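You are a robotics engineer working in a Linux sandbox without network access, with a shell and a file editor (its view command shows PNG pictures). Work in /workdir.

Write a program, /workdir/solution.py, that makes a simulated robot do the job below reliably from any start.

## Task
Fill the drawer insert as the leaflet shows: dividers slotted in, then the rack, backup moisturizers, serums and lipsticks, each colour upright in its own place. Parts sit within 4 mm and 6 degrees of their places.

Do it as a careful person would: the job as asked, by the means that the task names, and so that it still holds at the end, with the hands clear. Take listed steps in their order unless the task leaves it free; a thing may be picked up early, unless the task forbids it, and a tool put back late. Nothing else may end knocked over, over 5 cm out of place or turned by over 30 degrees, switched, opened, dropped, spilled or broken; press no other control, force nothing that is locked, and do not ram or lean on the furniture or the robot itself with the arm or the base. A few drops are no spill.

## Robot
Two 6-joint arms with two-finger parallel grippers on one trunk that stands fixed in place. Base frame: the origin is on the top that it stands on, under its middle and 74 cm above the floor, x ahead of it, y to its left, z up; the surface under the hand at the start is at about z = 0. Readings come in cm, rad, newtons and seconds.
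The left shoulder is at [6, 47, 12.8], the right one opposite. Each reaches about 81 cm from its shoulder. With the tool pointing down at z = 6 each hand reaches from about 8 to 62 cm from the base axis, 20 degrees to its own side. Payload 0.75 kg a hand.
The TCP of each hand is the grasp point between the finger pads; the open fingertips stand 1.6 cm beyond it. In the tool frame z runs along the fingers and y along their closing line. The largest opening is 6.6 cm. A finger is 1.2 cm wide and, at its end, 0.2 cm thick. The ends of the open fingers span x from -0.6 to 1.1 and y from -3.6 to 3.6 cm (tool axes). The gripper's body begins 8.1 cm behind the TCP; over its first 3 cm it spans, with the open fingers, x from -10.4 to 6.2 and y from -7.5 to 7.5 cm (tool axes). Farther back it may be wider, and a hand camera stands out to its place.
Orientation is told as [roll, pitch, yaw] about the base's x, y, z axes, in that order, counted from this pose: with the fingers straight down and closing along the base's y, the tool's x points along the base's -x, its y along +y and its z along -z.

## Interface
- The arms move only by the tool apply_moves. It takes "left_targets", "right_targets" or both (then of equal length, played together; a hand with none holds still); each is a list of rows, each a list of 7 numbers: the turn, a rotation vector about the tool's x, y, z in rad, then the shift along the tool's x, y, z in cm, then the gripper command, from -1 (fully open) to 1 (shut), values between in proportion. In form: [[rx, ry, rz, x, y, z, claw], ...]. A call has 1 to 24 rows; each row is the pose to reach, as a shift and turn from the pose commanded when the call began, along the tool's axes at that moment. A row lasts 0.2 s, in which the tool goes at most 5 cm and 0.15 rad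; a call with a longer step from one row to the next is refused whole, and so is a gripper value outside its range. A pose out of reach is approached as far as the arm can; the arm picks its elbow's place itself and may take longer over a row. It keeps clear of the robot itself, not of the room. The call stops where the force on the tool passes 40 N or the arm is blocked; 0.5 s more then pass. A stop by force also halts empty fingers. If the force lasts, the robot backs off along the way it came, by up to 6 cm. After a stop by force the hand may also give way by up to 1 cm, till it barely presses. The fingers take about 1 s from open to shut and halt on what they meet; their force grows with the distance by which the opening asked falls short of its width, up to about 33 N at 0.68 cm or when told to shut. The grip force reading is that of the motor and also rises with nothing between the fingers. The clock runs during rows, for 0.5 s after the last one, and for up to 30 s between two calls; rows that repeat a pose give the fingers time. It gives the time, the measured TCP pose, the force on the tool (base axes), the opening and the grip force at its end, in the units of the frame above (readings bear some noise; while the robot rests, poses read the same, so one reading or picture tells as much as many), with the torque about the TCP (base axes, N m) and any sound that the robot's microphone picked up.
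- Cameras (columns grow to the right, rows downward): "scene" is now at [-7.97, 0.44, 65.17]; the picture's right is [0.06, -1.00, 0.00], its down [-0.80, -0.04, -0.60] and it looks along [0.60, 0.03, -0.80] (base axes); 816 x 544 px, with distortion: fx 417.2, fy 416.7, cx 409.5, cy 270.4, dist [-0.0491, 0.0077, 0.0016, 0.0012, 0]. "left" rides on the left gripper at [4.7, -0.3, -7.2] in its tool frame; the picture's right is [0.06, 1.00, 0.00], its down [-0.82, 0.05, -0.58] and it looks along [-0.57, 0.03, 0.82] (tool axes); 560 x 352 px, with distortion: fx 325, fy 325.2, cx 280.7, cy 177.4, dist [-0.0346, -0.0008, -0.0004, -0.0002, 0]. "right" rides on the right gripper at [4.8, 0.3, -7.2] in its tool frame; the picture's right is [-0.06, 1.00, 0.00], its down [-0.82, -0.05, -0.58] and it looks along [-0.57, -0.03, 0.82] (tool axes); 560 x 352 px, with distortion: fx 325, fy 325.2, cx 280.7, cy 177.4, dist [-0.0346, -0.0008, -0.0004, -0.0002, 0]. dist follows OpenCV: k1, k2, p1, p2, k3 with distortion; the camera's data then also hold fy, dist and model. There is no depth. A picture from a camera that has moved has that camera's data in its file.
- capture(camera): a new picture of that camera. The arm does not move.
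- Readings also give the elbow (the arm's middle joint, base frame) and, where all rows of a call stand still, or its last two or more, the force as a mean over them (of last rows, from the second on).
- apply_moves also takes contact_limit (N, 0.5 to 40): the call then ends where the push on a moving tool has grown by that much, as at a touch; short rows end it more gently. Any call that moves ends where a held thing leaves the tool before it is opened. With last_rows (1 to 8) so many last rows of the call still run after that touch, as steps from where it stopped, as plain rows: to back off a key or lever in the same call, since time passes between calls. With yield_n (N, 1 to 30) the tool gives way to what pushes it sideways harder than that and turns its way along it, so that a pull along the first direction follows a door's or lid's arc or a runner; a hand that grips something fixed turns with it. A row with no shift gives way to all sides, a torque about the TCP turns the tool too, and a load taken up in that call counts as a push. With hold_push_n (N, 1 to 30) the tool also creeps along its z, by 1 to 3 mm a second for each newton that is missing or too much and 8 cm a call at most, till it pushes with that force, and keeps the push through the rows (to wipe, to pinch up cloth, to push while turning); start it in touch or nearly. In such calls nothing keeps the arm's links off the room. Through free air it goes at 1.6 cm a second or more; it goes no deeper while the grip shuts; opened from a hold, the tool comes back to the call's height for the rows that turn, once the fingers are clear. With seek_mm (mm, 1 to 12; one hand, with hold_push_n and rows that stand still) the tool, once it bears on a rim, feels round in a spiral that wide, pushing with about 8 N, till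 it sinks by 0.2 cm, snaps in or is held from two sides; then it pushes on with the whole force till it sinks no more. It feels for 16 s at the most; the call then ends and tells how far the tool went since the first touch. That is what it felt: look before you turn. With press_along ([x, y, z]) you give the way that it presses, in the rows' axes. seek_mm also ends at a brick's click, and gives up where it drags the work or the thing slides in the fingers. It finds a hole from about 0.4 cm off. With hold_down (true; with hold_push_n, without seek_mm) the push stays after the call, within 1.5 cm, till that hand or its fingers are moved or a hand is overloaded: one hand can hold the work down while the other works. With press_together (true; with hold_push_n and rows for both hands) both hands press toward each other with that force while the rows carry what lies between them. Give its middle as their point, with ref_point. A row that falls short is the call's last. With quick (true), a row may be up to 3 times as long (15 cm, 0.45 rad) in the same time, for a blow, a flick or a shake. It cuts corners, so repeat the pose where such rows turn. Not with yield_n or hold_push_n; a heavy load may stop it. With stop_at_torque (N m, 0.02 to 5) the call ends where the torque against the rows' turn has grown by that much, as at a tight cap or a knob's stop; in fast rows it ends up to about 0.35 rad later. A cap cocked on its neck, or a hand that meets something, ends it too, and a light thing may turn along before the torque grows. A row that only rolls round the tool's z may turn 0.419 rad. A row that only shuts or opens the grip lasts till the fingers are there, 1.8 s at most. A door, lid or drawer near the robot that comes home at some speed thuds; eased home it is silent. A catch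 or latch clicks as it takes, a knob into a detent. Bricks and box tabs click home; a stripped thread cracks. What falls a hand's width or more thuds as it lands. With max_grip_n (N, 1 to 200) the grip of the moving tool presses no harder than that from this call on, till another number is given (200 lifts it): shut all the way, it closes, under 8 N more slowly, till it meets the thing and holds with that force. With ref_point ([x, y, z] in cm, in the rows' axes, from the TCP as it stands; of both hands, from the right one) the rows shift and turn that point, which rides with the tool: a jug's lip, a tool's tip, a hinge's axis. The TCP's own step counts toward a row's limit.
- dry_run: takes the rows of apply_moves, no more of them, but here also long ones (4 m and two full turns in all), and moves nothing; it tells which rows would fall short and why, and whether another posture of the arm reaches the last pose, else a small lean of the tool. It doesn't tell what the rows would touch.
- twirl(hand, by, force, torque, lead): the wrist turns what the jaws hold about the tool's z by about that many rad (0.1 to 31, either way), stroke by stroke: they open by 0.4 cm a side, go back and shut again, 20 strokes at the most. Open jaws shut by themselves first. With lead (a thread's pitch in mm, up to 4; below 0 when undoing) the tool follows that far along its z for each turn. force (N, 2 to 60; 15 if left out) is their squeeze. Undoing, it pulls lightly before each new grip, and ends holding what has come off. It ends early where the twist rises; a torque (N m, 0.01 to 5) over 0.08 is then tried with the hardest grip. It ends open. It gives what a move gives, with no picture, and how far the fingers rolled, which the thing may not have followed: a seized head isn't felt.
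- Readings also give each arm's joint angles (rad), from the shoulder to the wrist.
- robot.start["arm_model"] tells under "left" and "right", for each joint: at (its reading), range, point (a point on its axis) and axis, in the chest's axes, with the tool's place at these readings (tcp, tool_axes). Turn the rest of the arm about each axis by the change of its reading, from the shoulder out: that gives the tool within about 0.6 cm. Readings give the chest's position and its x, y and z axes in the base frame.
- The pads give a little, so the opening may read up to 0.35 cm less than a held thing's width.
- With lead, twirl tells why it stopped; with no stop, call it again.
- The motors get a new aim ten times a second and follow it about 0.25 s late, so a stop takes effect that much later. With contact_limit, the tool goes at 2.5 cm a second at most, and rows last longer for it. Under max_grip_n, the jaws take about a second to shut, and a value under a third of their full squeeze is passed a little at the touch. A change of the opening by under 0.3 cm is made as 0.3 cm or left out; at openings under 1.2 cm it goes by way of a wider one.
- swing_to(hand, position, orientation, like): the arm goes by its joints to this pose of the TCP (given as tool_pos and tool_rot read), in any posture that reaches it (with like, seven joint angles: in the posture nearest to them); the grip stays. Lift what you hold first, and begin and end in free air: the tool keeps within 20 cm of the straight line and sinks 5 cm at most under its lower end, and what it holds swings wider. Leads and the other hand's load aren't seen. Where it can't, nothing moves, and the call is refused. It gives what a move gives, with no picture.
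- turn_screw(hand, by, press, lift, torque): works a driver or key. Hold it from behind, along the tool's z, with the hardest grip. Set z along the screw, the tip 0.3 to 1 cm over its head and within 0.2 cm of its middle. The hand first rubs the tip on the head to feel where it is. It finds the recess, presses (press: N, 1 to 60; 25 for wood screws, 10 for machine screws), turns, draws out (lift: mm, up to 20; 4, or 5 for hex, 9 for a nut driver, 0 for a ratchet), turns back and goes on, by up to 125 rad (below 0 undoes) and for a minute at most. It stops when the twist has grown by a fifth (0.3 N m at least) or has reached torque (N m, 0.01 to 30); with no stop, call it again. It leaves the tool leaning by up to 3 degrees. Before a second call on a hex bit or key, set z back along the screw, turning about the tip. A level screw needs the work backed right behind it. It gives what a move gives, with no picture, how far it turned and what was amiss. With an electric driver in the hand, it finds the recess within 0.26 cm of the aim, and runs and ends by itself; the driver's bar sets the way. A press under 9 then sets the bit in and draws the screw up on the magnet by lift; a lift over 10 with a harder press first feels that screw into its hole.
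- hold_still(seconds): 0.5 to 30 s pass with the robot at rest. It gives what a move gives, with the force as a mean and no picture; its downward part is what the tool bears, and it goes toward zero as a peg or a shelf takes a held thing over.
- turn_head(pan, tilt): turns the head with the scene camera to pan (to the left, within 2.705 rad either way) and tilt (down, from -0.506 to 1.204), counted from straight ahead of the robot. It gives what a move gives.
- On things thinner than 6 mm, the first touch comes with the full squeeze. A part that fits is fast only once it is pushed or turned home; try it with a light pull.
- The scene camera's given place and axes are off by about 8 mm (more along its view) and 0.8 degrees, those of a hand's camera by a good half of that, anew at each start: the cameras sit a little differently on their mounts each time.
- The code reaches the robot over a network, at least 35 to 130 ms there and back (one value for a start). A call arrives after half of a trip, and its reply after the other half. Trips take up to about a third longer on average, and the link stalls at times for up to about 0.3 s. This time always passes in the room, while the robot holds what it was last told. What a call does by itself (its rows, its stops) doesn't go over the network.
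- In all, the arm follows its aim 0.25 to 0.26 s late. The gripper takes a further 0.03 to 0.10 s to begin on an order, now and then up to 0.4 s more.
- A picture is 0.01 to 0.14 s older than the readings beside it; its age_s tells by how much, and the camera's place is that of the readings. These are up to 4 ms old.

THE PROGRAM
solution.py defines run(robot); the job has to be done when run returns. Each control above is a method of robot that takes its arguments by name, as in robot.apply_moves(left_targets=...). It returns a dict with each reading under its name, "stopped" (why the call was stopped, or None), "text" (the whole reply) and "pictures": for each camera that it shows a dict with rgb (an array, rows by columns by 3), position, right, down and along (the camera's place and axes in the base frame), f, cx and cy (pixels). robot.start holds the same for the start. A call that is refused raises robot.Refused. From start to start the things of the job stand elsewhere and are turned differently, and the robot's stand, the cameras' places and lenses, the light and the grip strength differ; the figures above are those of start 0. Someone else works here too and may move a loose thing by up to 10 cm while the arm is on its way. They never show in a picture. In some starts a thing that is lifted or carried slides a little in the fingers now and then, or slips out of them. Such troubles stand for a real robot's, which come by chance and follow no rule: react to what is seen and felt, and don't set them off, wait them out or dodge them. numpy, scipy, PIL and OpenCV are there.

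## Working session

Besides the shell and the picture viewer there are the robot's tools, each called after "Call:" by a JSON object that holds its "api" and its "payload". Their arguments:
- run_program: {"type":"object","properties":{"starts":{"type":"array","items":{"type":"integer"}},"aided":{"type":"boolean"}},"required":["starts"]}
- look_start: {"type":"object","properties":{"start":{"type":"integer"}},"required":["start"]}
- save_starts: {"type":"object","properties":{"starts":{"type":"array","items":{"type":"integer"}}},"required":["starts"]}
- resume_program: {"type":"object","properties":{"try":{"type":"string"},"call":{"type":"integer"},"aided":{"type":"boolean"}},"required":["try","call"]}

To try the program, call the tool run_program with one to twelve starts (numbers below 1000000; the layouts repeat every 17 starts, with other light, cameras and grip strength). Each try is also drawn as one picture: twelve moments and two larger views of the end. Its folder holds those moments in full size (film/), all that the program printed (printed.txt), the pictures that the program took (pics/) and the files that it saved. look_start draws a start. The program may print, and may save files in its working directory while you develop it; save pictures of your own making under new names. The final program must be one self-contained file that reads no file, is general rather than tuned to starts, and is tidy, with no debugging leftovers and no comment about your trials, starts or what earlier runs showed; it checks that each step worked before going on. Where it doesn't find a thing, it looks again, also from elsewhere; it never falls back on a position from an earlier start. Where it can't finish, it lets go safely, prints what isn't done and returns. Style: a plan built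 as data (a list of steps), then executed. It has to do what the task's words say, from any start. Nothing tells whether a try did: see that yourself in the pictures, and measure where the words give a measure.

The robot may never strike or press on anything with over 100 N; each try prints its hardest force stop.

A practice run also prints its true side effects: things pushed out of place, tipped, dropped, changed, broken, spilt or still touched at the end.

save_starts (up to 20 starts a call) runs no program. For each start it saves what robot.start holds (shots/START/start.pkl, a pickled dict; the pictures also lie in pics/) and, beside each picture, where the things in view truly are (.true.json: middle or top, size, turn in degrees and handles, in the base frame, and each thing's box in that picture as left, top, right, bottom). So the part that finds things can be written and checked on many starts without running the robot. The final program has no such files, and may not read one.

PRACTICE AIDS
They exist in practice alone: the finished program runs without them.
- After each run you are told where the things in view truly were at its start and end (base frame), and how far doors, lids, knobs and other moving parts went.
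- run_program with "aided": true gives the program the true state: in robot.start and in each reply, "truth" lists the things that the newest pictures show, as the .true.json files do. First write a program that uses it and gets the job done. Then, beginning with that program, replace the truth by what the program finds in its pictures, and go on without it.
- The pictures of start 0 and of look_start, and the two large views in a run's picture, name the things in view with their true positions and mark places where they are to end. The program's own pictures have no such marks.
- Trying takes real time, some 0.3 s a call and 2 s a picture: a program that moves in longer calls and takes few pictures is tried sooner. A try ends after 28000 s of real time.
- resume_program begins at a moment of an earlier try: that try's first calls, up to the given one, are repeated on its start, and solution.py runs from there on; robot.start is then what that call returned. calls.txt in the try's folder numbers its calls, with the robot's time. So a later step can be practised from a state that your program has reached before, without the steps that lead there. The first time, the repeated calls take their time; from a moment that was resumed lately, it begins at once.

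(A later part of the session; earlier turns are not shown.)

View /workdir/v/a.png

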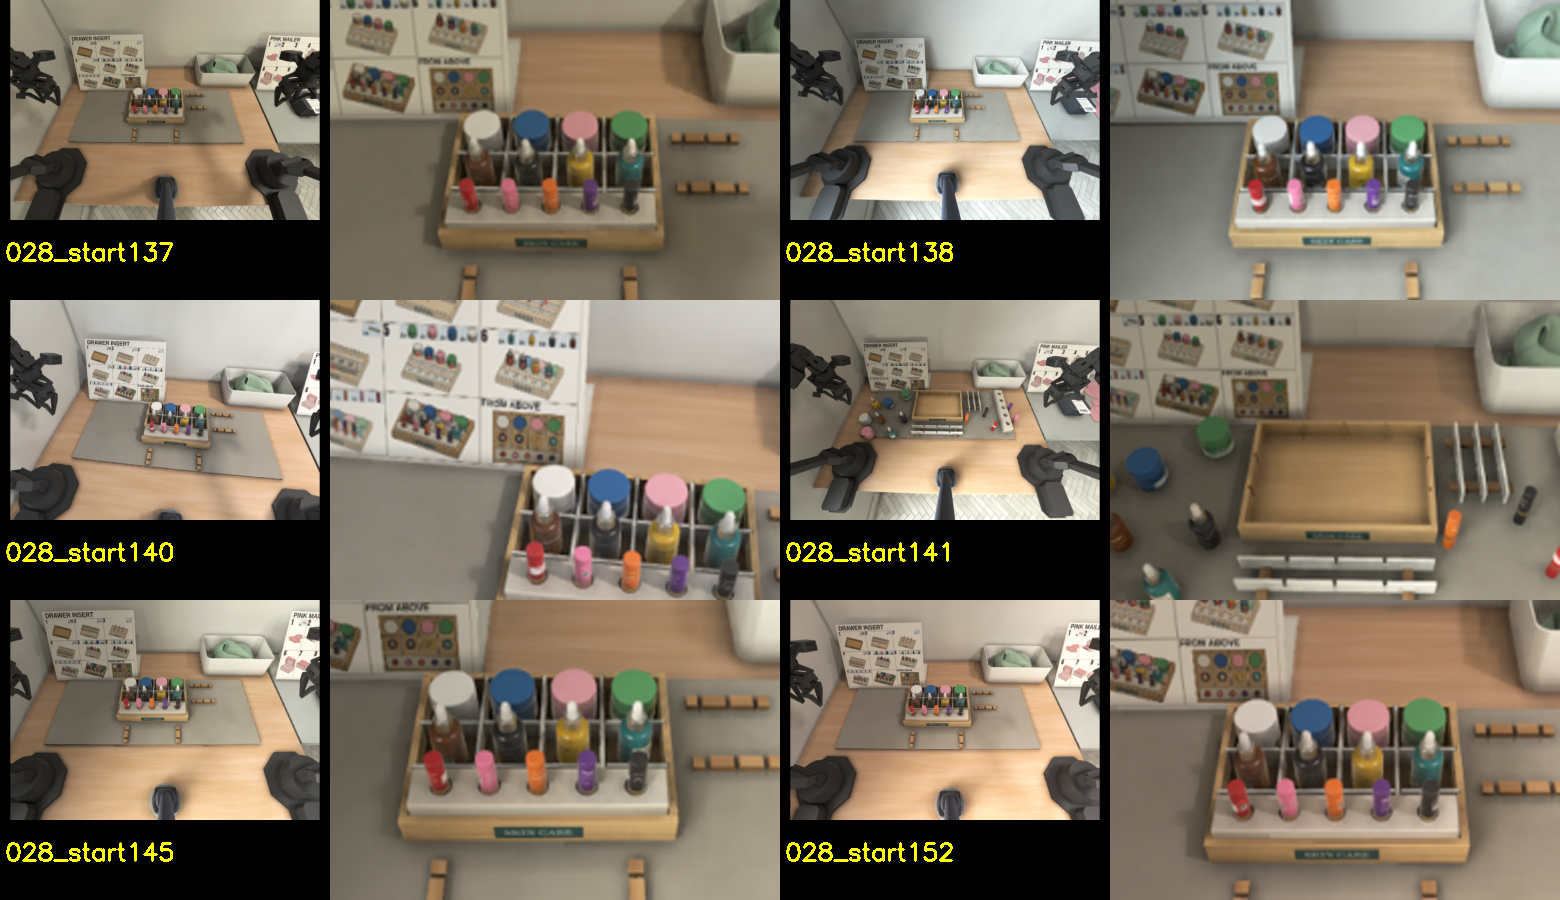

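View /workdir/runs/028_start141/film.png

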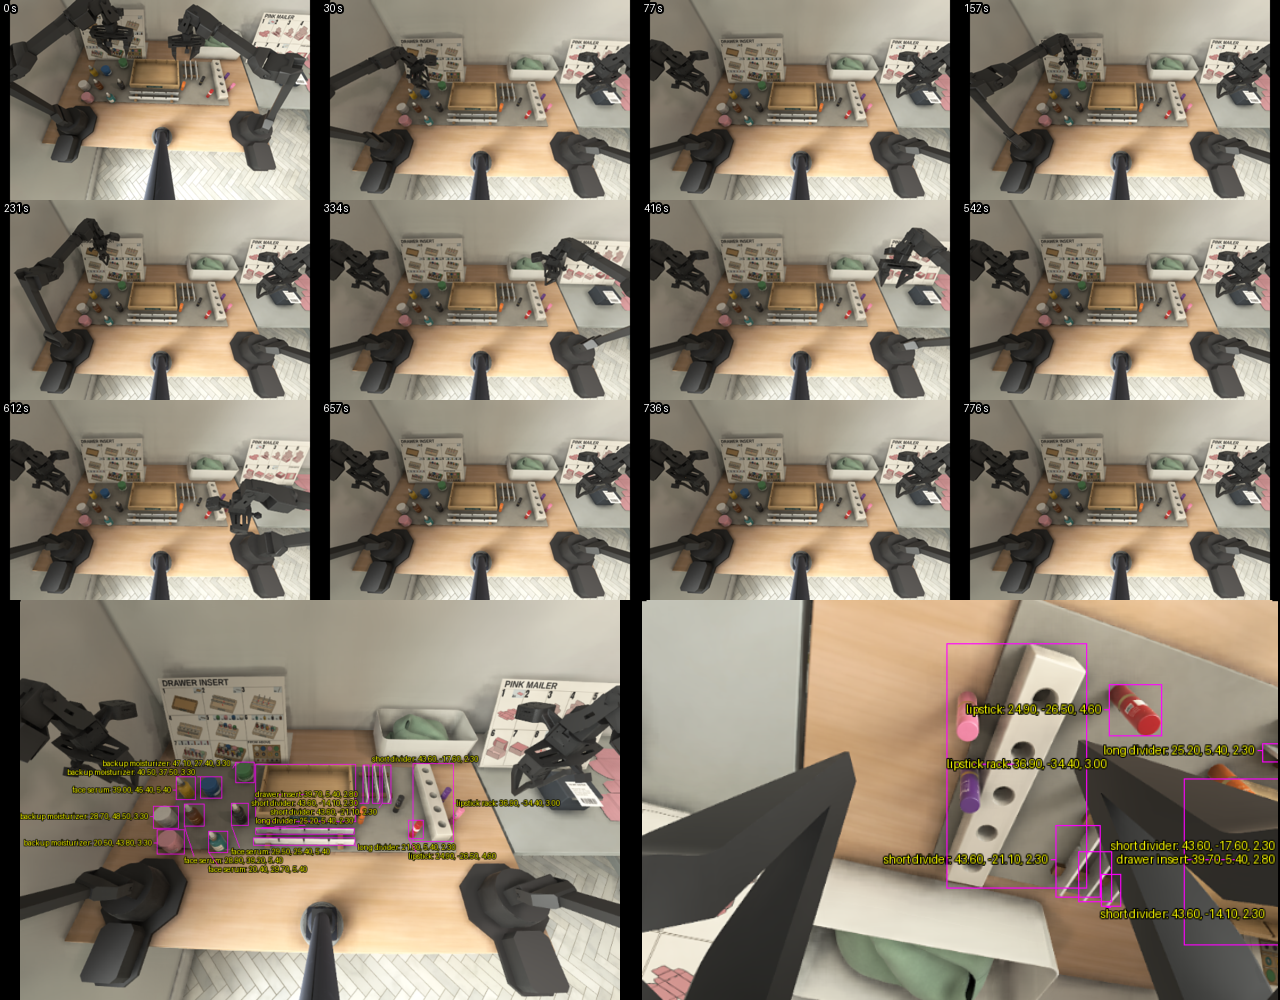

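```bash
cd /workdir; cat dev/t47.py; cat src/j_survey.py; cat src/e_finding.py
```

```text
"""replays surveys with the present code"""
exec(open('/workdir/dev/rerun.py').read())
L=[]
def note(*a):
    if a[0]=='SEARCH' and len(a)>4 and a[2] in(True,False): L.append((a[1],a[2],a[3],a[4]))
def checkpoint(W,l): raise End('ck')
for RUN in sys.argv[1:]:
    L.clear();W=rerun(RUN)
    try: survey(W)
    except End as e:
        if str(e)!='ck': print(e)
    out=[];i=true_of(W.insert)
    for t in W.things.values():
        if not t.found: out.append(t.name+' MISSING');continue
        tr=true_of(t)
        if t.doubted: out.append(t.name+' doubted')
        if tr and i:
            d=t.middle-W.insert.middle-np.array(tr['centre'])+i['centre']
            if norm(d)>0.6: out.append(f'{t.name} {d.round(1)}')
        elif t.kind not in HOLDERS and t.kind!='mat': out.append(t.name+' ?')
    print(RUN,out,flush=True)
# ----------------------------------------------------------------------------
# Getting to know the arms and the table
# ----------------------------------------------------------------------------

# The head's pan and tilt for one try after another, and the least support that the insert's edges must then get.
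HEAD_AIMS = (((0.0, 0.95), 0.62), ((0.1, 0.85), 0.55), ((-0.1, 1.05), 0.4))
ROUGHLY_SEEN = spread(0.25, 0.006)

# Views for the left arm, mirrored for the right one: (distance, tilt, turn) and (x, y) of what is looked at.
INSERT_VIEWS = ((32.0, 0.6, 0.0), (32.0, 0.7, 0.7), (34.0, 0.85, -0.5))
TABLE_VIEWS = (((42.0, 22.0), (32.0, 0.6, -0.7)), ((36.0, 40.0), (36.0, 0.3, 0.3)), ((20.0, 14.0), (36.0, 0.5, 0.0)))
FURTHER_VIEWS = (((40.0, 46.0), (30.0, 0.25, -0.8)), ((26.0, 30.0), (30.0, 0.2, 1.0)), ((14.0, 24.0), (30.0, 0.3, 0.0)),
                 ((46.0, 14.0), (30.0, 0.3, 0.3)))
CLOSE_VIEWS = ((24.0, 0.3, 0.6), (26.0, 0.6, -0.6))
INSPECTION_VIEW = (32.0, 0.6, -0.6)


def nearby(world, thing):
    return [t for t in world.known([world.mat]) if norm(t.middle - thing.middle) < 4.0 + t.shape.radius]


def look_from(world, arm, target, how):
    """Takes a picture of a point with the hand's camera, if the arm can."""
    distance, tilt, turn = how
    for q in islice(viewpoints(world, arm, target, distance, tilt, turn * arm.sign), 3):
        try:
            travel(world, arm, q)
        except OutOfReach:
            continue
        return world.look(arm.side)
    return []


def look_around(world, arm, stations):
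    views = []
    for (x, y), how in stations:
        views += look_from(world, arm, (x, y * arm.sign, 2.0), how)
    rest(world, arm)
    return views


def free_arms(world):
    return [arm for arm in world.arms.values() if arm.load is None]


def look_closely(world, point):
    """Pictures of a point from several sides, by the nearest free hand that can take them."""
    for arm in sorted(free_arms(world), key=lambda arm: norm(SHOULDERS[arm.side] - point)):
        views = [view for how in CLOSE_VIEWS for view in look_from(world, arm, point, how)]
        if views:
            return views
    return []


def look_over(world):
    """A picture from the head with both arms out of the way."""
    for arm in world.arms.values():
        rest(world, arm)
    return world.look('scene')


def confirm(world, thing, views):
    """Fits a thing to close views. Tells whether it is about where it was believed to be."""
    guesses = [(thing.T, spread(0.15, 0.01)), (thing.T, spread((0.6, 0.6, 0.2), min(0.1, 0.6 / thing.shape.radius)))]
    there = world.weigh(views, thing, nearby(world, thing), guesses) > GOOD_SUPPORT
    if there and (thing.fallen or KINDS[thing.kind].turns == 1) and not thing.placed:
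        world.check_way_round(thing, views)
    return there


def search(world, things):
    """Looks for things: where they were, then where the head seems to see them, and then all around."""
    views = []
    for thing in things:
        if thing.found:
            views = look_closely(world, thing.middle)
            thing.found = bool(views) and confirm(world, thing, views)
    for stations in ((), TABLE_VIEWS, FURTHER_VIEWS):
        missing = [thing for thing in things if not thing.found]
        if missing:
            world.unexplored = True
            around = [view for arm in free_arms(world) for view in look_around(world, arm, stations)]
            world.find(missing, (around or views) + look_over(world), askew=True)
            for thing in world.known():
                if thing in missing:
                    views = look_closely(world, thing.middle) + world.look('scene')
                    if not confirm(world, thing, views):
                        world.find([thing], views, askew=True)
    world.unexplored = not all(thing.found for thing in world.things.values())
    for thing in things:
        thing.doubted = False


def calibrate(world, arm):
    """Learns where the camera sits on the hand from the fingers, and where the arm truly is from the insert."""
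    seen = []
    for how in INSERT_VIEWS:
        views = look_from(world, arm, world.insert.middle + SHOULDERS[arm.side] * [0.0, 0.1, 0.0], how)
        if views and not seen:
            for gap in (4.3, 2.3, FULL_GAP):
                arm.set_gap(gap)
                views = world.look(arm.side)
                world.fit(views, arm.fingers.values())
        if views:
            world.fit(views, [world.insert], 4, 3 if seen else 12)
            note('SEARCH', 'CALIBRATE', arm.side, world.support(views, world.insert).mean(), arm.joints.local)  #DBG
            seen += views
    return seen


def level_insert(world):
    """Takes in that the insert lies flat on the mat, unless it is seen to be propped up."""
    insert = world.insert
    flat = pose(np.r_[insert.T[:2, 3], MAT_HEIGHT], rot_z(heading(insert.T[:3, 0])))
    miss = offset(flat, insert.T)[2:5]
    note('SEARCH', 'LEVEL', miss, np.sqrt(np.diag(world.beliefs.doubt(insert))[2:5]))  #DBG
    if norm(miss[1:]) < 0.02:
        world.beliefs.observe(insert.jacobian()[2:5], miss, np.diag([0.04, 0.003, 0.003]) ** 2)


def take_bearings(world):
    """Finds the insert and calibrates the arms, afresh with another aim of the head if the pictures disagree.

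    Returns the hands' views of the insert, and those of the table."""
    blank = world.beliefs.save()
    for (pan, tilt), least in HEAD_AIMS:
        world.forget(blank)
        world.aim_head(pan, tilt)
        if not world.find([world.mat, world.insert], look_over(world)):
            world.insert.loosen(ROUGHLY_SEEN)
            close, views = [], []
            for arm in world.arms.values():
                close += calibrate(world, arm)
                views += look_around(world, arm, TABLE_VIEWS)
            world.check_way_round(world.insert, close)
            note('SEARCH', 'BEARINGS', np.array([world.support([view], world.insert).mean() for view in close]), world.support(close, world.insert).mean())  #DBG
            if close and world.support(close, world.insert).mean() > least:
                return close, views
    raise Trouble('the insert on its mat is not to be seen')


def survey(world):
    close, views = take_bearings(world)
    level_insert(world)
    views += world.look('scene')
    world.fit(views, [world.insert], tries=3)
    world.fit_mat(views, world.mat.T)
    world.find([thing for thing in world.things.values() if not thing.found], views)
    for thing in world.known():
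        if thing.kind.endswith('divider'):
            world.fit(close, [thing])
        if thing.kind == 'short divider':
            world.check_way_round(thing, close + views)
    checkpoint(world, 'survey')  #DBG
    search(world, [thing for thing in world.things.values() if thing.doubted or not thing.found])
# ----------------------------------------------------------------------------
# Finding things by their colours and shapes
# ----------------------------------------------------------------------------

GROUNDS = (MATERIAL['table'], MATERIAL['mat'])
DEEPEST_SHADE = 0.8


class Evidence:
    """How much more the pixels of a view look like a material than like what is known to be there."""

    STEP, MOST = 2, 2.5

    def __init__(self, view, scene):
        self.view, self.eye = view, view.T[:3, 3]
        tone = tones(view.smooth[::self.STEP, ::self.STEP])
        self.grid = tone.shape[:2]
        self.rays = view.rays(np.indices(self.grid)[::-1].reshape(2, -1).T * self.STEP)
        self.depth, self.material, _, _ = cast(scene, self.eye, self.rays)
        self.glaring = view.smooth[::self.STEP, ::self.STEP, :2].min(2).ravel() > GLARE
        self.tone = self._relit(tone.reshape(-1, 3))
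        self.likeness = self._likeness(self.tone)
        self.best, self._gains = self.likeness.max(0), {}
        self.grounds = GROUNDS if MATERIAL['mat'] in self.material else GROUNDS[:1]
        self._explain()

    def _relit(self, tone):
        """Takes out the colour cast, the uneven light and the shadows, as the table and the mat show them.

        What is overexposed stays white."""
        ground = np.isin(self.material, GROUNDS + (MATERIAL['wood'],))
        miss = tone - TONES[self.material]
        some = miss[ground][::max(1, ground.sum() // 400)] if ground.any() else miss[:1]
        crowd = np.exp(-0.5 * np.sum(((some[:, None] - some) / [0.4, 0.04, 0.03]) ** 2, 2))
        light = np.average(some, 0, crowd[np.argmax(crowd.sum(1))])
        miss -= light
        bare = ground * np.exp(-0.5 * np.sum((miss / TONE_SPREADS[self.material])[:, 1:] ** 2, 1))
        level = np.zeros(len(tone))
        for size, brighter, darker in ((31, 0.3, 0.45), (9, 0.12, 0.3)):
            rest = miss[:, 0] - level
            weight = bare * np.exp(-0.5 * (rest / np.where(rest > 0, brighter, darker)) ** 2)
            total, count = (cv2.blur(cv2.blur(np.float32(x).reshape(self.grid), (size, size)), (size, size)).ravel()
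                            for x in (weight * rest, weight))
            level += total / (count + 0.05)
        channels, brightest = ((x - light) @ np.linalg.inv(TO_TONES) for x in (tone, tones([253] * 3)))
        return np.float32(np.minimum(channels, brightest.min()) @ TO_TONES - np.outer(level, [1, 0, 0]))

    @staticmethod
    def _likeness(tone):
        """The log density of each pixel's tones for each material."""
        shade = np.outer(~np.isin(np.arange(len(TONES)), GROUNDS), [0.4 * SIDE_SHADE, 0, 0])
        centre, scale = TONES - shade, np.hypot(TONE_SPREADS, shade)
        terms = np.float32(np.c_[np.ones_like(centre), -2 * centre, centre ** 2] / np.tile(scale, 3) ** 2)
        miss = terms @ np.c_[tone ** 2, tone, np.ones_like(tone)].T
        density = (1 + miss / 12) ** -7.5 / np.float32(np.prod(scale, 1))[:, None]
        return np.log(density + 0.3 * density[MATERIAL['unknown']] + 0.3)

    def _explain(self):
        self.known = np.full(len(self.rays), -np.inf, np.float32)
        for material in np.unique(self.material):
            size = 9 if material in (MATERIAL['robot'], MATERIAL['unknown']) else 3
            near = cv2.dilate(np.uint8(self.material == material).reshape(self.grid), np.ones((size, size))).ravel() > 0
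            like = self.likeness[list(self.grounds) if material in GROUNDS else [material]].max(0)
            if material not in GROUNDS:
                like = np.where((like > self.best - self.MOST) | (material == MATERIAL['unknown']), self.best, like)
            np.maximum(self.known, like, out=self.known, where=near)
        np.copyto(self.known, self.best, where=self.glaring & (self.material == MATERIAL['table']))
        self._gains = {}

    def add(self, placed):
        depth, material, _, _ = cast([placed], self.eye, self.rays)
        closer = depth < self.depth
        self.depth[closer], self.material[closer] = depth[closer], material[closer]
        self._explain()

    def gain(self, material):
        """Little is lost where it may be in the shade or bear a white label; nothing is gained where another fits better."""
        if material not in self._gains:
            like, miss = self.likeness[material], self.tone - TONES[material]
            shade = np.clip(-miss[:, 0], 0, DEEPEST_SHADE)
            miss += np.outer(shade, [1, 0.4 * TONES[material, 1], 0.4 * TONES[material, 2]])
            least = np.clip(0.5 * (3 - np.sum((miss / TONE_SPREADS[material]) ** 2, 1)), -self.MOST, -0.1)
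            least[self.likeness[MATERIAL['rubber']] > self.best - 1.0] = -0.1
            self._gains[material] = np.float32(np.clip(like - self.known, least, np.maximum(like - self.best + self.MOST, 0)))
        return self._gains[material]

    def _gain_at(self, materials, at):
        gain = np.zeros(at.shape, np.float32)
        for material in np.unique(materials):
            gain[..., materials == material] = self.gain(material)[at[..., materials == material]]
        return gain

    def rough(self, points, materials):
        """The mean gain at the points of each of many guesses."""
        pixels, depth = self.view.project(points)
        column, row = np.moveaxis(np.clip(np.rint(pixels / self.STEP), 0, np.array(self.grid[::-1]) - 1).astype(int), -1, 0)
        at = row * self.grid[1] + column
        seen = self.view.shows(pixels, depth, 0) & (np.linalg.norm(points - self.eye, axis=-1) < self.depth[at] + 1.0)
        return np.mean(self._gain_at(materials, at) * seen, 1)

    def exact(self, placed):
        """The gain over the part of a shape that is in sight, and that part's area (cm2)."""
        depth, material, _, _ = cast([placed], self.eye, self.rays)
        at = np.flatnonzero(depth < self.depth + 0.3)
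        area = (depth[at] * self.STEP / self.view.focal[0]) ** 2 * (self.rays[at] @ self.view.T[:3, 2]) ** 3
        return np.array([area @ self._gain_at(material[at], at), area.sum()])

    def dismiss(self, material, placed):
        """Takes away what speaks for a material around a shape that was not borne out."""
        covered = np.uint8(cast([placed], self.eye, self.rays)[0] < self.depth + 1.0).reshape(self.grid)
        gain = self.gain(material)
        np.minimum(gain, 0.0, out=gain, where=cv2.dilate(covered, np.ones((7, 7))).ravel() > 0)


class Search:
    """The poses at which a shape at rest explains the most. Guesses are rows of x, y and yaw."""

    def __init__(self, shape, kind, evidences, ground, random):
        self.shape, self.kind, self.evidences, self.ground, self.random = shape, kind, evidences, ground, random
        self.points, self.materials = shape.filling(int(np.clip(50 * shape.radius, 300, 2000)), random)
        self.main = np.bincount(self.materials).argmax()
        self.dismiss([])

    def dismiss(self, poses):
        """Searches anew, leaving out what these poses explain."""
        for evidence, T in product(self.evidences, poses):
            evidence.dismiss(self.main, Placed(self.shape, T))
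        self.poses = sorted((T for stance in self.kind.stances for T in self._best(stance)), key=lambda T: -self.score(T)[0])

    def score(self, T):
        return sum(e.exact(Placed(self.shape, T)) for e in self.evidences)

    def _spread(self, stance, guesses, points):
        """Where points of the shape lie for each guess."""
        local = (points - self.shape.middle) @ stance.R.T
        c, s = np.cos(guesses[:, 2:]), np.sin(guesses[:, 2:])
        level = self.ground(guesses[:, :2])[:, None] + stance.lift + (stance.R @ self.shape.middle)[2]
        return np.stack([guesses[:, :1] + c * local[..., 0] - s * local[..., 1],
                         guesses[:, 1:2] + s * local[..., 0] + c * local[..., 1], level + local[..., 2]], -1)

    def _seeds(self, stance, evidence, count):
        """Guesses that put some point of the shape on a pixel of its main colour; small patches get their share."""
        gain = np.maximum(cv2.blur(evidence.gain(self.main).reshape(evidence.grid), (3, 2)), 0)
        weight = (gain ** 2 / (cv2.blur(gain, (21, 21)) + 0.3)).ravel() * np.isin(evidence.material, GROUNDS + (MATERIAL['wood'],)) + 1e-9
        rays = evidence.rays[self.random.choice(len(weight), count, p=weight / weight.sum())]
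        points = self.random.choice(self.points[self.materials == self.main], count)[:, None]
        guesses = np.c_[np.zeros((count, 2)), self.random.uniform(-np.pi, np.pi, count)]
        for _ in range(2):
            at = self._spread(stance, guesses, points)[:, 0]
            reach = (at[:, 2:] - evidence.eye[2]) / np.minimum(rays[:, 2:], -0.05)
            guesses[:, :2] += (evidence.eye + reach * rays - at)[:, :2]
        return guesses

    def _merits(self, points):
        inside = np.all((points[..., :2] > WORK_AREA[0]) & (points[..., :2] < WORK_AREA[1]), (1, 2))
        return np.where(inside, sum(e.rough(points, self.materials[:points.shape[1]]) for e in self.evidences), -np.inf)

    def _rough(self, stance, guesses, count):
        return self._merits(self._spread(stance, guesses, self.points[:count]))

    def _distinct(self, stance, guesses, merits, count, apart):
        chosen, turns = [], self.kind.turns if stance is UPRIGHT else 1
        for _ in range(count):
            best = int(np.argmax(merits))
            if chosen and merits[best] == -np.inf:
                break
            chosen.append(guesses[best])
            gap = guesses - guesses[best]
            merits = np.where((np.hypot(gap[:, 0], gap[:, 1]) < apart) & (np.abs(wrap(gap[:, 2] * turns)) < 0.6), -np.inf, merits)
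        return np.array(chosen)

    def _improved(self, stance, guesses, share, count):
        """Tries random steps along the shape's own axes, and keeps the best for each guess."""
        extent = np.abs(stance.R @ (self.shape.high - self.shape.low))[:2]
        steps = self.random.normal(size=(len(guesses), 24, 3)) * share * np.r_[extent + 3, (extent.min() + 3) / self.shape.radius]
        steps *= np.eye(4, 3, dtype=bool)[np.arange(24) % 4] | (np.arange(24)[:, None] % 4 == 3)
        steps *= 0.15 ** self.random.random((len(guesses), 24, 1))
        steps[:, 0] = 0
        c, s = np.cos(guesses[:, 2:]), np.sin(guesses[:, 2:])
        along, across, turn = np.moveaxis(steps, -1, 0)
        tries = guesses[:, None] + np.stack([c * along - s * across, s * along + c * across, turn], -1)
        merits = self._rough(stance, tries.reshape(-1, 3), count).reshape(len(guesses), -1)
        return tries[np.arange(len(guesses)), merits.argmax(1)], merits.max(1)

    def _polished(self, T):
        """Moves a pose step by step to where its true outline explains the most."""
        merit = self.score(T)[0]
        for _ in range(4):
            around = [shifted(T, (x, y, 0.0)) for x, y in product((-0.5, 0.0, 0.5), repeat=2) if x or y]
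            merits = [self.score(other)[0] for other in around]
            if max(merits) <= merit:
                break
            T, merit = around[int(np.argmax(merits))], max(merits)
        return T

    def askew(self, T):
        """A pose near this one that explains more, for a shape that may lean on other things."""
        local, size = self.points[:300] - self.shape.middle, self.shape.radius
        turns = np.clip(size / np.maximum(np.abs(local).max(0)[[1, 2, 0]], np.abs(local).max(0)[[2, 0, 1]]), 0, 3) * 2.5 / size
        middles, Rs = np.tile(apply(T, self.shape.middle), (4, 1)), np.tile(T[:3, :3], (4, 1, 1))
        for share in np.geomspace(1.0, 0.08, 12):
            steps = self.random.normal(size=(len(Rs), 40, 6)) * share * np.r_[1.5, 1.5, 1.5, turns]
            steps[:, 0] = 0
            middles = (middles[:, None] + steps[..., :3]).reshape(-1, 3)
            Rs = np.repeat(Rs, 40, 0) @ Rotation.from_rotvec(steps[..., 3:].reshape(-1, 3)).as_matrix()
            points = middles[:, None] + local @ Rs.transpose(0, 2, 1)
            sunk = np.maximum(self.ground(points[..., :2].reshape(-1, 2)).reshape(len(Rs), -1) - points[..., 2], 0).max(1)
            best = np.argsort(sunk - self._merits(points))[:4]
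            middles, Rs = middles[best], Rs[best]
        return pose(middles[0], Rs[0]) @ pose(-self.shape.middle)

    def twins(self, T):
        """Poses that are easily taken for this one: turned end for end, or for the rack upright and moved on by one hole."""
        if MATERIAL['hole'] in self.materials:
            if T[2, 2] > 0.5:
                return [T @ pose((s * HOLE_PITCH, 0, 0)) for s in (1, -1)]
            middle = apply(T, self.shape.middle)[None, :2]
            upright = pose(np.r_[middle[0], self.ground(middle)], rot_z(heading(T[:3, 0])))
            return [upright, *self.twins(upright)]
        if T[2, 2] < 0.5:
            pivot = pose(apply(T, (0, 0, self.points[self.materials == self.main, 2].max() / 2)))
            return [pivot @ pose(R=rot_z(np.pi)) @ inverse(pivot) @ T]
        return [T @ pose(R=rot_z(np.pi))] if self.kind.turns == 1 else []

    def _best(self, stance):
        few, apart = len(self.points) // 5, min(0.5 * self.shape.radius, 2.5)
        guesses = np.concatenate([self._seeds(stance, e, 2400 // len(self.evidences)) for e in self.evidences])
        merits = self._rough(stance, guesses, few)
        for kept, count, shares in ((16, few, (0.5, 0.5, 0.4, 0.3, 0.2)), (4, len(self.points), (0.3, 0.3, 0.2, 0.2, 0.1, 0.1))):
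            guesses = self._distinct(stance, guesses, merits, kept, apart)
            for share in shares:
                guesses, merits = self._improved(stance, guesses, share, count)
        guesses = self._distinct(stance, guesses, merits, 3, 0.6 * apart)
        origins = self._spread(stance, guesses, np.zeros((1, 3)))[:, 0]
        poses = [pose(p, rot_z(yaw) @ stance.R) for p, yaw in zip(origins, guesses[:, 2])]
        return poses if self.kind.turns else [self._polished(T) for T in poses]
```

View /workdir/runs/028_start141/pics/007_scene.png

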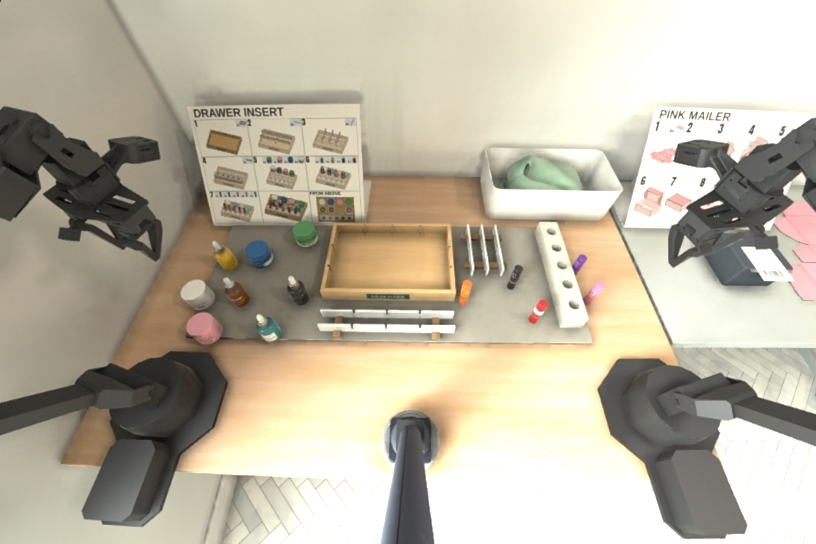

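```bash
cd /workdir; cat src/h_world.py; cat dev/rerun.py; cat dev/debug.py
```

```text
# ----------------------------------------------------------------------------
# The world as the robot believes it to be
# ----------------------------------------------------------------------------

HEAD_DOUBT = spread(0.9, 0.013)
SHOT_DOUBT = spread(0.025, 0.001)
SHOTS_KEPT, SEARCH_ROUNDS = 20, 4
# The support of a thing's edges below which it is taken not to be there, and above which it surely is.
LEAST_SUPPORT, GOOD_SUPPORT = 0.33, 0.5
# How many points of its edges put a thing in plain sight.
PLAIN_SIGHT = 20
# The most that earlier views may count for which way round a thing is, in edge points.
SUREST = 25.0

Match = namedtuple('Match', 'sound merit support T beliefs')


class Thing(Frame):
    def __init__(self, beliefs, name, kind):
        super().__init__(beliefs, shape=KINDS[kind].build(name))
        self.name, self.kind, self.found, self.placed = name, kind, False, None
        self.doubted, self.last_doubt, self.sureness = False, (self.middle, 1.0), 0.0

    @property
    def middle(self):
        return apply(self.T, self.shape.middle)

    @property
    def fallen(self):
        """Whether it is a divider or the rack, and lies on its side."""
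        return bool(KINDS[self.kind].turns) and abs(self.T[2, 1]) > 0.7

    def put(self, T):
        """Takes another pose, with the same doubt."""
        self.local = squared(self.local @ inverse(self.T) @ T)

    def level(self):
        """Takes in that it stands flat on its parent."""
        tilts = np.eye(len(self.beliefs.cov))[self.slot][3:5]
        self.beliefs.observe(tilts, rot_log(turn_onto(self.local[:3, 2], UP))[:2], np.eye(2) * 0.002 ** 2)


class World:
    def __init__(self, robot):
        self.robot, self.beliefs, self.random = robot, Beliefs(), np.random.default_rng(0)
        self.arms = {side: Arm(robot, self.beliefs, side) for side in SHOULDERS}
        self.things = {name: Thing(self.beliefs, name, kind) for name, kind in INVENTORY}
        self.mat, self.insert, self.rack = (self.things[name] for name in ('mat', 'insert', 'rack'))
        self.head, self.unexplored, self.room = Frame(self.beliefs), True, pose((36.0, 0.0, 0.0))
        self.shots, self.barred, self.asked = [Frame(self.beliefs) for _ in range(SHOTS_KEPT)], [], {}

    def forget(self, beliefs):
        self.beliefs.restore(beliefs)
        for thing in self.things.values():
            thing.found, thing.doubted, thing.sureness = False, False, 0.0

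    def other(self, arm):
        return next(other for other in self.arms.values() if other is not arm)

    def known(self, without=()):
        return [thing for thing in self.things.values() if thing.found and thing not in without]

    def resting(self, without=()):
        return self.known([self.mat, *without, *(arm.load for arm in self.arms.values())])

    def in_doubt(self):
        return [thing for thing in self.resting() if thing.doubted]

    def of_kind(self, kind):
        return [thing for thing in self.things.values() if thing.kind == kind]

    def skins(self, without=()):
        """Points all over the things that rest on the table or the mat."""
        return np.concatenate([apply(t.T, t.shape.skin(0.25)) for t in self.resting(without)] + [[(0.0, 0.0, -9.0)]])

    def ground(self, xy):
        """The height of the table, the mat or the insert's floor at these places."""
        level = np.zeros(len(xy))
        for thing, half, height in ((self.mat, MAT_HALF, MAT_HEIGHT), (self.insert, INNER, FLOOR)):
            if thing.found:
                T = thing.T
                level[np.all(np.abs((xy - T[:2, 3]) @ T[:2, :2]) < half, 1)] = T[2, 3] + height
        return level

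    @property
    def wall(self):
        return self.room[1, 3] + WALL

    def fixtures(self):
        return [Placed(shape, self.room) for shape in FURNITURE] + [Placed(shape, pose()) for shape in FEET]

    def aim_head(self, pan, tilt):
        self.robot.turn_head(pan=pan, tilt=tilt)
        self.robot.hold_still(seconds=0.5)
        self.head.reset(told_pose(self.robot.capture(camera='scene')['pictures']['scene']), HEAD_DOUBT)

    def look(self, *cameras):
        views = []
        for camera in cameras:
            picture = self.robot.capture(camera=camera)['pictures'][camera]
            note('PIC', camera, '-')  #DBG
            self.shots.append(self.shots.pop(0))
            self.shots[-1].reset(pose(), SHOT_DOUBT, self.arms[camera].camera if camera in self.arms else self.head)
            views.append(View(picture, self.shots[-1], camera, {side: (arm.q, arm.gap) for side, arm in self.arms.items()}))
        return views

    def scene(self, view, without=()):
        """The placed shapes that a view shows: the things first."""
        shapes = [Placed(thing.shape, thing.T) for thing in self.known(without)]
        shapes += [Placed(TABLE, self.room)] + self.fixtures()
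        for side, (q, gap) in view.postures.items():
            arm = self.arms[side]
            tool = view.T @ inverse(arm.camera.local) if side == view.camera else arm.tool_at(q)
            shapes += arm_parts(side, q + arm.joints.local, tool, gap)
        return shapes

    def fit(self, views, things, rounds=3, tries=1):
        """Fits things to views; of several tries the best is kept."""
        pairs, before, results = list(product(views, things)), self.beliefs.save(), []
        for seed in range(tries):
            self.beliefs.restore(before)
            fit = Fit(self.beliefs, pairs, self.scene, rounds, seed)
            results.append((fit.support()[0], fit, self.beliefs.save()))
        _, fit, after = max(results, key=lambda result: result[0])
        self.beliefs.restore(after)
        return fit

    def weigh(self, views, thing, others, guesses):
        """Fits a thing from each guess (pose, doubt) and keeps the first, unless another is clearly better.

        Returns the support of its edges."""
        before, results = self.beliefs.save(), []
        for T, doubt in guesses:
            self.beliefs.restore(before)
            thing.put(T)
            thing.loosen(doubt)
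            fit = self.fit(views, dict.fromkeys([thing, *others]))
            note('WATCH', thing.name, '/'.join('%.2f(%d)' % fit.support(thing, v) for v in views), 'all %.2f' % fit.support()[0], 'moved', norm(fit.moved))  #DBG
            results.append((fit.merit(thing, 0.3 + 0.03 * bool(results)), fit.support(thing)[0], self.beliefs.save()))
        _, support, after = max(results, key=lambda result: result[0])
        self.beliefs.restore(after if support > 0.7 * LEAST_SUPPORT else before)
        return support

    def support(self, views, thing, step=3.0):
        """For points on a thing's visible edges, how well the views bear them out where the thing is believed to be."""
        each = [np.zeros(0)]
        for edges in (Edges(view, thing, self.scene(view), step) for view in views):
            if len(edges):
                edges.search(4)
                each.append(edges.support())
        return np.concatenate(each)

    def judge(self, views, thing, least):
        """Doubts a thing whose place is in plain sight but doesn't show it. Where it was doubted before, less will do."""
        each, (where, then) = self.support(views, thing), thing.last_doubt
        if len(each) >= PLAIN_SIGHT and each.mean() < (least if norm(thing.middle - where) > 1.0 else min(least, 0.6 * then)):
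            note('ASTRAY', thing.name, each.mean(), len(each))  #DBG
            thing.doubted, thing.last_doubt = True, (thing.middle, each.mean())

    def review(self, views):
        for thing in self.resting():
            if not thing.placed and thing.kind not in HOLDERS:
                self.judge(views, thing, LEAST_SUPPORT)

    def check_way_round(self, thing, views):
        """Turns a thing end for end, and a fallen one also over, if these and earlier views fit better so. Tells if it did."""
        pivot, merits = pose(thing.shape.middle * UP), []
        flips = [(1, 1, 1), (-1, -1, 1)] + [(1, -1, -1), (-1, 1, -1)] * int(thing.fallen)
        choices = [thing.local @ pivot @ pose(R=np.diag(flip)) @ inverse(pivot) for flip in flips]
        for thing.local in choices:
            merits.append(np.sum(self.support(views, thing, 1.0) - 0.45))
        note('SEARCH', 'WAY', thing.name, np.round(merits, 1), thing.sureness)  #DBG
        merits[0] += thing.sureness
        second, best = np.argsort(merits)[-2:]
        thing.local, thing.sureness = choices[best], min(merits[best] - merits[second], SUREST)
        return best > 0

    def _rest_doubt(self, thing, T, propped):
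        """How far a thing may be from a guess: if it lies level, or if it is propped up."""
        corners, size = apply(T, thing.shape.skin(2.0))[:, :2], thing.shape.radius
        yaw, tilt = min(0.25, 0.8 / size), min(0.25, 0.4 * (1 + propped) / size)
        if propped or np.ptp(self.ground(np.r_[corners + 0.4, corners - 0.4])) > 0.1:
            doubt = spread(0.4, (tilt, tilt, yaw))
        else:
            doubt = spread((0.4, 0.4, 0.03), (0.004, 0.004, yaw))
        if thing.kind == 'rack' and not propped:
            doubt[:3, :3] += np.outer(T[:3, 0], T[:3, 0]) * (0.3 * HOLE_PITCH) ** 2
        return doubt

    def fit_mat(self, views, T):
        """The mat's edges are rounded, so they aren't allowed to correct the cameras."""
        before, self.mat.found = self.beliefs.save(), True
        self.mat.reset(T, spread((0.8, 2.5, 0.0), (0.0, 0.0, 0.02)))
        support = self.fit(views, [self.mat], 4).support()[0]
        T = self.mat.T
        self.beliefs.restore(before)
        self.mat.reset(T, spread(0.0, 0.0))
        self.mat.found, self.room = support > 0.15, pose(T[:3, 3])
        note('SEARCH', 'mat', T[:2, 3], support)  #DBG

    def _search_holder(self, holder, views, evidences):
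        """A holder is easiest to find together with its dividers, as long as none has been taken out."""
        filled = not any(thing.placed for thing in self.of_kind(HOLDERS[holder.kind].holds))
        bare, holder.shape = holder.shape, holder_shape(HOLDERS[holder.kind], filled)
        self._search(holder, views, evidences)
        holder.shape = bare

    def _free_slots(self, thing):
        slots = [self.things[name].T @ pose((0, y, 0)) for name, holder in HOLDERS.items()
                 if holder.holds == thing.kind and self.things[name].found for y in holder.slots]
        return [T for T in slots if all(norm(other.T[:3, 3] - T[:3, 3]) > 1.5 for other in self.of_kind(thing.kind) if other.found)]

    def _search(self, thing, views, evidences, askew=False):
        """Looks for one thing. Of the likely poses, the one whose colours and edges fit best is taken.

        With askew it may lean on other things, and a divider or the rack may have fallen over."""
        kind = KINDS[thing.kind]
        kind = kind._replace(stances=[UPRIGHT]) if kind.turns and not askew else kind
        search = Search(thing.shape, kind, evidences, self.ground, self.random)
        before, results, taken = self.beliefs.save(), [], cKDTree(self.skins([thing]))

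        def attempt(T, propped=False, expected=False):
            self.beliefs.restore(before)
            doubt = self._rest_doubt(thing, T, propped)
            thing.reset(T, doubt)
            support, count = self.fit(views, [thing], tries=3 if thing in (self.insert, self.rack) else 1).support()
            thing.unpin(T, doubt)
            gain, area = search.score(thing.T)
            if np.mean(taken.query(apply(thing.T, thing.shape.skin(1.0)), distance_upper_bound=0.4)[0] < 0.4) > 0.4:
                support = gain = 0.0
            elif expected and norm(offset(thing.T, T)[:3]) < 0.8:
                gain = max(gain, 0.2 * area)
            rate = gain / max(area, 1.0)
            merit = 0.3 * gain + (support - 0.3) * count * np.clip(0.4 + 3 * rate, 0.2, 1.0)
            sound = count >= 12 and rate > 0.02 and support + 0.25 * min(rate, 1.0) > 0.6 or count >= 100 and support > 0.75
            note('ATTEMPT', thing.name, apply(T, thing.shape.middle), thing.middle, thing.T[2, 2], heading(thing.T[:3, 0] + thing.T[:3, 2]), support, count, rate, merit)  #DBG
            results.append(Match(sound, merit - (propped + thing.fallen) * (0.04 * abs(merit) + 6), support, thing.T, self.beliefs.save()))
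            results.sort(key=lambda match: -match.merit - 6 * match.sound)

        thing.found = True
        for T in self._free_slots(thing):
            attempt(T, expected=True)
        for _ in range(SEARCH_ROUNDS):
            least = 0.5 * search.score(search.poses[0])[0]
            likely = search.poses[:1] + [T for T in search.poses[1:4] if search.score(T)[0] >= least]
            for T in likely:
                attempt(T)
            for T in search.twins(results[0].T):
                attempt(T)
            if askew and least > 0 and results[0].support < 0.65:
                for T in likely[:3]:
                    attempt(search.askew(T), propped=True)
                for T in search.twins(results[0].T):
                    attempt(T, propped=True)
            if least <= 0 or results[0].sound and results[0].support > GOOD_SUPPORT:
                break
            search.dismiss(likely)
        T = results[0].T
        if thing is self.insert:
            results.clear()
        if not results or results[0].support < 0.55:
            attempt(T, propped=True)
        best = results[0]
        thing.found, thing.doubted = best.sound, best.sound and best.support < GOOD_SUPPORT
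        self.beliefs.restore(best.beliefs if thing.found else before)
        note('SEARCH', thing.name, thing.found, thing.middle, f'tilt {np.degrees(angle_between(thing.T[:3, 2], UP)):.0f} sup {best.support:.2f}', np.round([r[1] for r in results]))  #DBG

    def find(self, things, views, askew=False):
        """Looks for things all over the table. Returns those that weren't found."""
        for thing in things:
            thing.found, thing.placed, thing.sureness = False, None, 0.0
        evidences = None
        for thing in things:
            evidences = evidences or [Evidence(view, self.scene(view)) for view in views]
            if thing is self.mat:
                self.fit_mat(views, Search(thing.shape, KINDS['mat'], evidences, self.ground, self.random).poses[0])
            elif thing.kind in HOLDERS:
                self._search_holder(thing, views, evidences)
            else:
                self._search(thing, views, evidences, askew and thing is not self.insert)
            if thing in (self.mat, self.insert):
                evidences = None
            elif thing.found:
                for evidence in evidences:
                    evidence.add(Placed(thing.shape, thing.T))
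        return [thing for thing in things if not thing.found]
"""rerun(run, n) -> world as at checkpoint n, with a robot that replays the try from there"""
exec(open('/workdir/dev/lib.py').read())
run=None;exec(open('/workdir/dev/debug.py').read())
QUIET=[False]
def note(*a):
    if not QUIET[0] and a[0] not in('move','PIC'):
        print(f'[{_REC[0].n}]',*[round(float(x),3) if isinstance(x,float) else x for x in a if not(isinstance(x,str) and '_tool_pos' in x)])
class End(BaseException): pass
class Player:
    class Refused(Exception): pass
    def __init__(s,run,n,until=10**6): s.t=Try(run);s.n=n;s.start=s.t.reply(0);s.f=None;s.truth=[];s.until=until
    def __getattr__(s,name):
        def call(**kw):
            s.n+=1
            if s.n>=len(s.t.calls) or s.n>s.until: raise End('end')
            nm,k,_=s.t.calls[s.n]
            if nm!=name or k.get('camera')!=kw.get('camera') or set(k)!=set(kw): raise End(f'call {s.n} was {nm} {list(k)}, now {name} {list(kw)}')
            r=s.t.reply(s.n)
            if r.get('truth') and 'scene' in r['pictures']: s.truth=r['truth']['things'] if isinstance(r['truth'],dict) else r['truth']
            return r
        return call
def rerun(run,n=0,until=10**6):
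    _REC[0]=p=Player(run,n,until);W=World(p)
    if n: revive(W,pickle.load(open(f'/workdir/runs/{run}/ck_{n}.pkl','rb')))
    return W
import pickle as _pickle, time as _time
_LOG=[None];_REC=[None];_RESUME=[]
def note(*a):
    if _LOG[0] is None: _LOG[0]=open('notes.txt','w')
    with np.printoptions(precision=3,suppress=True,linewidth=250):
        print(f'[{_REC[0].n}]',*[round(float(x),3) if isinstance(x,float) else x for x in a if not(isinstance(x,str) and '_tool_pos' in x)],file=_LOG[0],flush=True)
_TRUE_NAMES={'insert':'drawer insert','jar':'backup moisturizer','serum':'face serum','rack':'lipstick rack'}
def true_of(thing):
    c=[t for t in _REC[0].truth if t['name']==_TRUE_NAMES.get(thing.kind,thing.kind)]
    t=min(c,key=lambda t:norm(t['centre']-thing.middle),default=None)
    return t if t and norm(t['centre']-thing.middle)<2.5 else None
def report(world,label,thing,base=None,seat=None):
    out=[]
    if base is not None:
        d=offset(inverse(base.T)@thing.T,seat);out+=['off seat',d[:3].round(2),np.degrees(d[3:]).round(1),'sd',np.sqrt(np.diag(world.beliefs.doubt(thing,base)))[:3].round(2)]
    t,i=true_of(thing),true_of(world.insert)
    if t and i:
        out+=['belief-truth',(thing.middle-world.insert.middle-np.array(t['centre'])+i['centre']).round(2),'true',t['centre'],t['yaw'],t['tilt'],'insert',i['centre'],i['yaw']]
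    note('REPORT',label,thing.name,*out)
def snapshot(world):
    F=world.beliefs.frames;ix=lambda f:None if f is None else F.index(f)
    return dict(cov=world.beliefs.cov.copy(),frames=[(ix(f.parent),f.local) for f in F],shots=[ix(f) for f in world.shots],
        things={n:{k:v for k,v in vars(t).items() if k not in('beliefs','parent','shape','local','slot','placed')} for n,t in world.things.items()},
        arms={s:(a.q,a.sag,a.aim,a.claw,a.gap,ix(a.load),a.grip and tuple(a.grip)) for s,a in world.arms.items()},room=world.room,unexplored=world.unexplored,random=_pickle.dumps(world.random))
def revive(world,s):
    F=world.beliefs.frames;fr=lambda i:None if i is None else F[i]
    world.beliefs.cov=s['cov'].copy()
    for f,(p,l) in zip(F,s['frames']): f.parent,f.local=fr(p),l
    world.shots=[F[i] for i in s['shots']]
    for n,v in s['things'].items(): vars(world.things[n]).update(v,placed=None)
    for k,a in world.arms.items(): a.joints.q,a.sag,a.aim,a.claw,a.gap,l,g=s["arms"][k];a.load=fr(l);a.grip=Grip(*g) if g else a.load and GRIPS[a.load.kind]
    world.room,world.unexplored,world.random=s['room'],s['unexplored'],_pickle.loads(s['random'])
def checkpoint(world,label):
    note('CHECKPOINT',label,'cpu',_time.process_time())
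    if _REC[0].f: _pickle.dump(snapshot(world),open(f'ck_{_REC[0].n}.pkl','wb'))
class Recorder:
    def __init__(s,robot):
        s.r=robot;s.Refused=robot.Refused;s.start=robot.start;s.f=open('replies.pkl','wb');s.n=0;s.truth=[]
        if not _RESUME: s.keep('start',{},robot.start)
        else:
            for c in _RESUME[1]: _pickle.dump(c,s.f)
            s.n=len(_RESUME[1])-1;s.start=dict(_RESUME[1][0][2])
            s.start['pictures']={c:dict(p,rgb=np.zeros((544,816,3) if c=='scene' else (352,560,3),np.uint8)) for c,p in s.start['pictures'].items()}
    def keep(s,name,kw,reply):
        r=dict(reply);r['pictures']={c:{k:v for k,v in p.items() if k!='rgb'} for c,p in (reply.get('pictures') or {}).items()}
        if r.get('truth') and 'scene' in r['pictures']: s.truth=r['truth']['things'] if isinstance(r['truth'],dict) else r['truth']
        _pickle.dump((name,kw,r),s.f);s.f.flush()
    def __getattr__(s,name):
        def call(**kw):
            s.n+=1
            try: reply=getattr(s.r,name)(**kw)
            except s.Refused as e:
                s.keep(name,kw,dict(refused=str(e)));raise
            s.keep(name,kw,reply);return reply
        return call
_run=run
def run(robot):
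    _REC[0]=Recorder(robot)
    _run(_REC[0])
```

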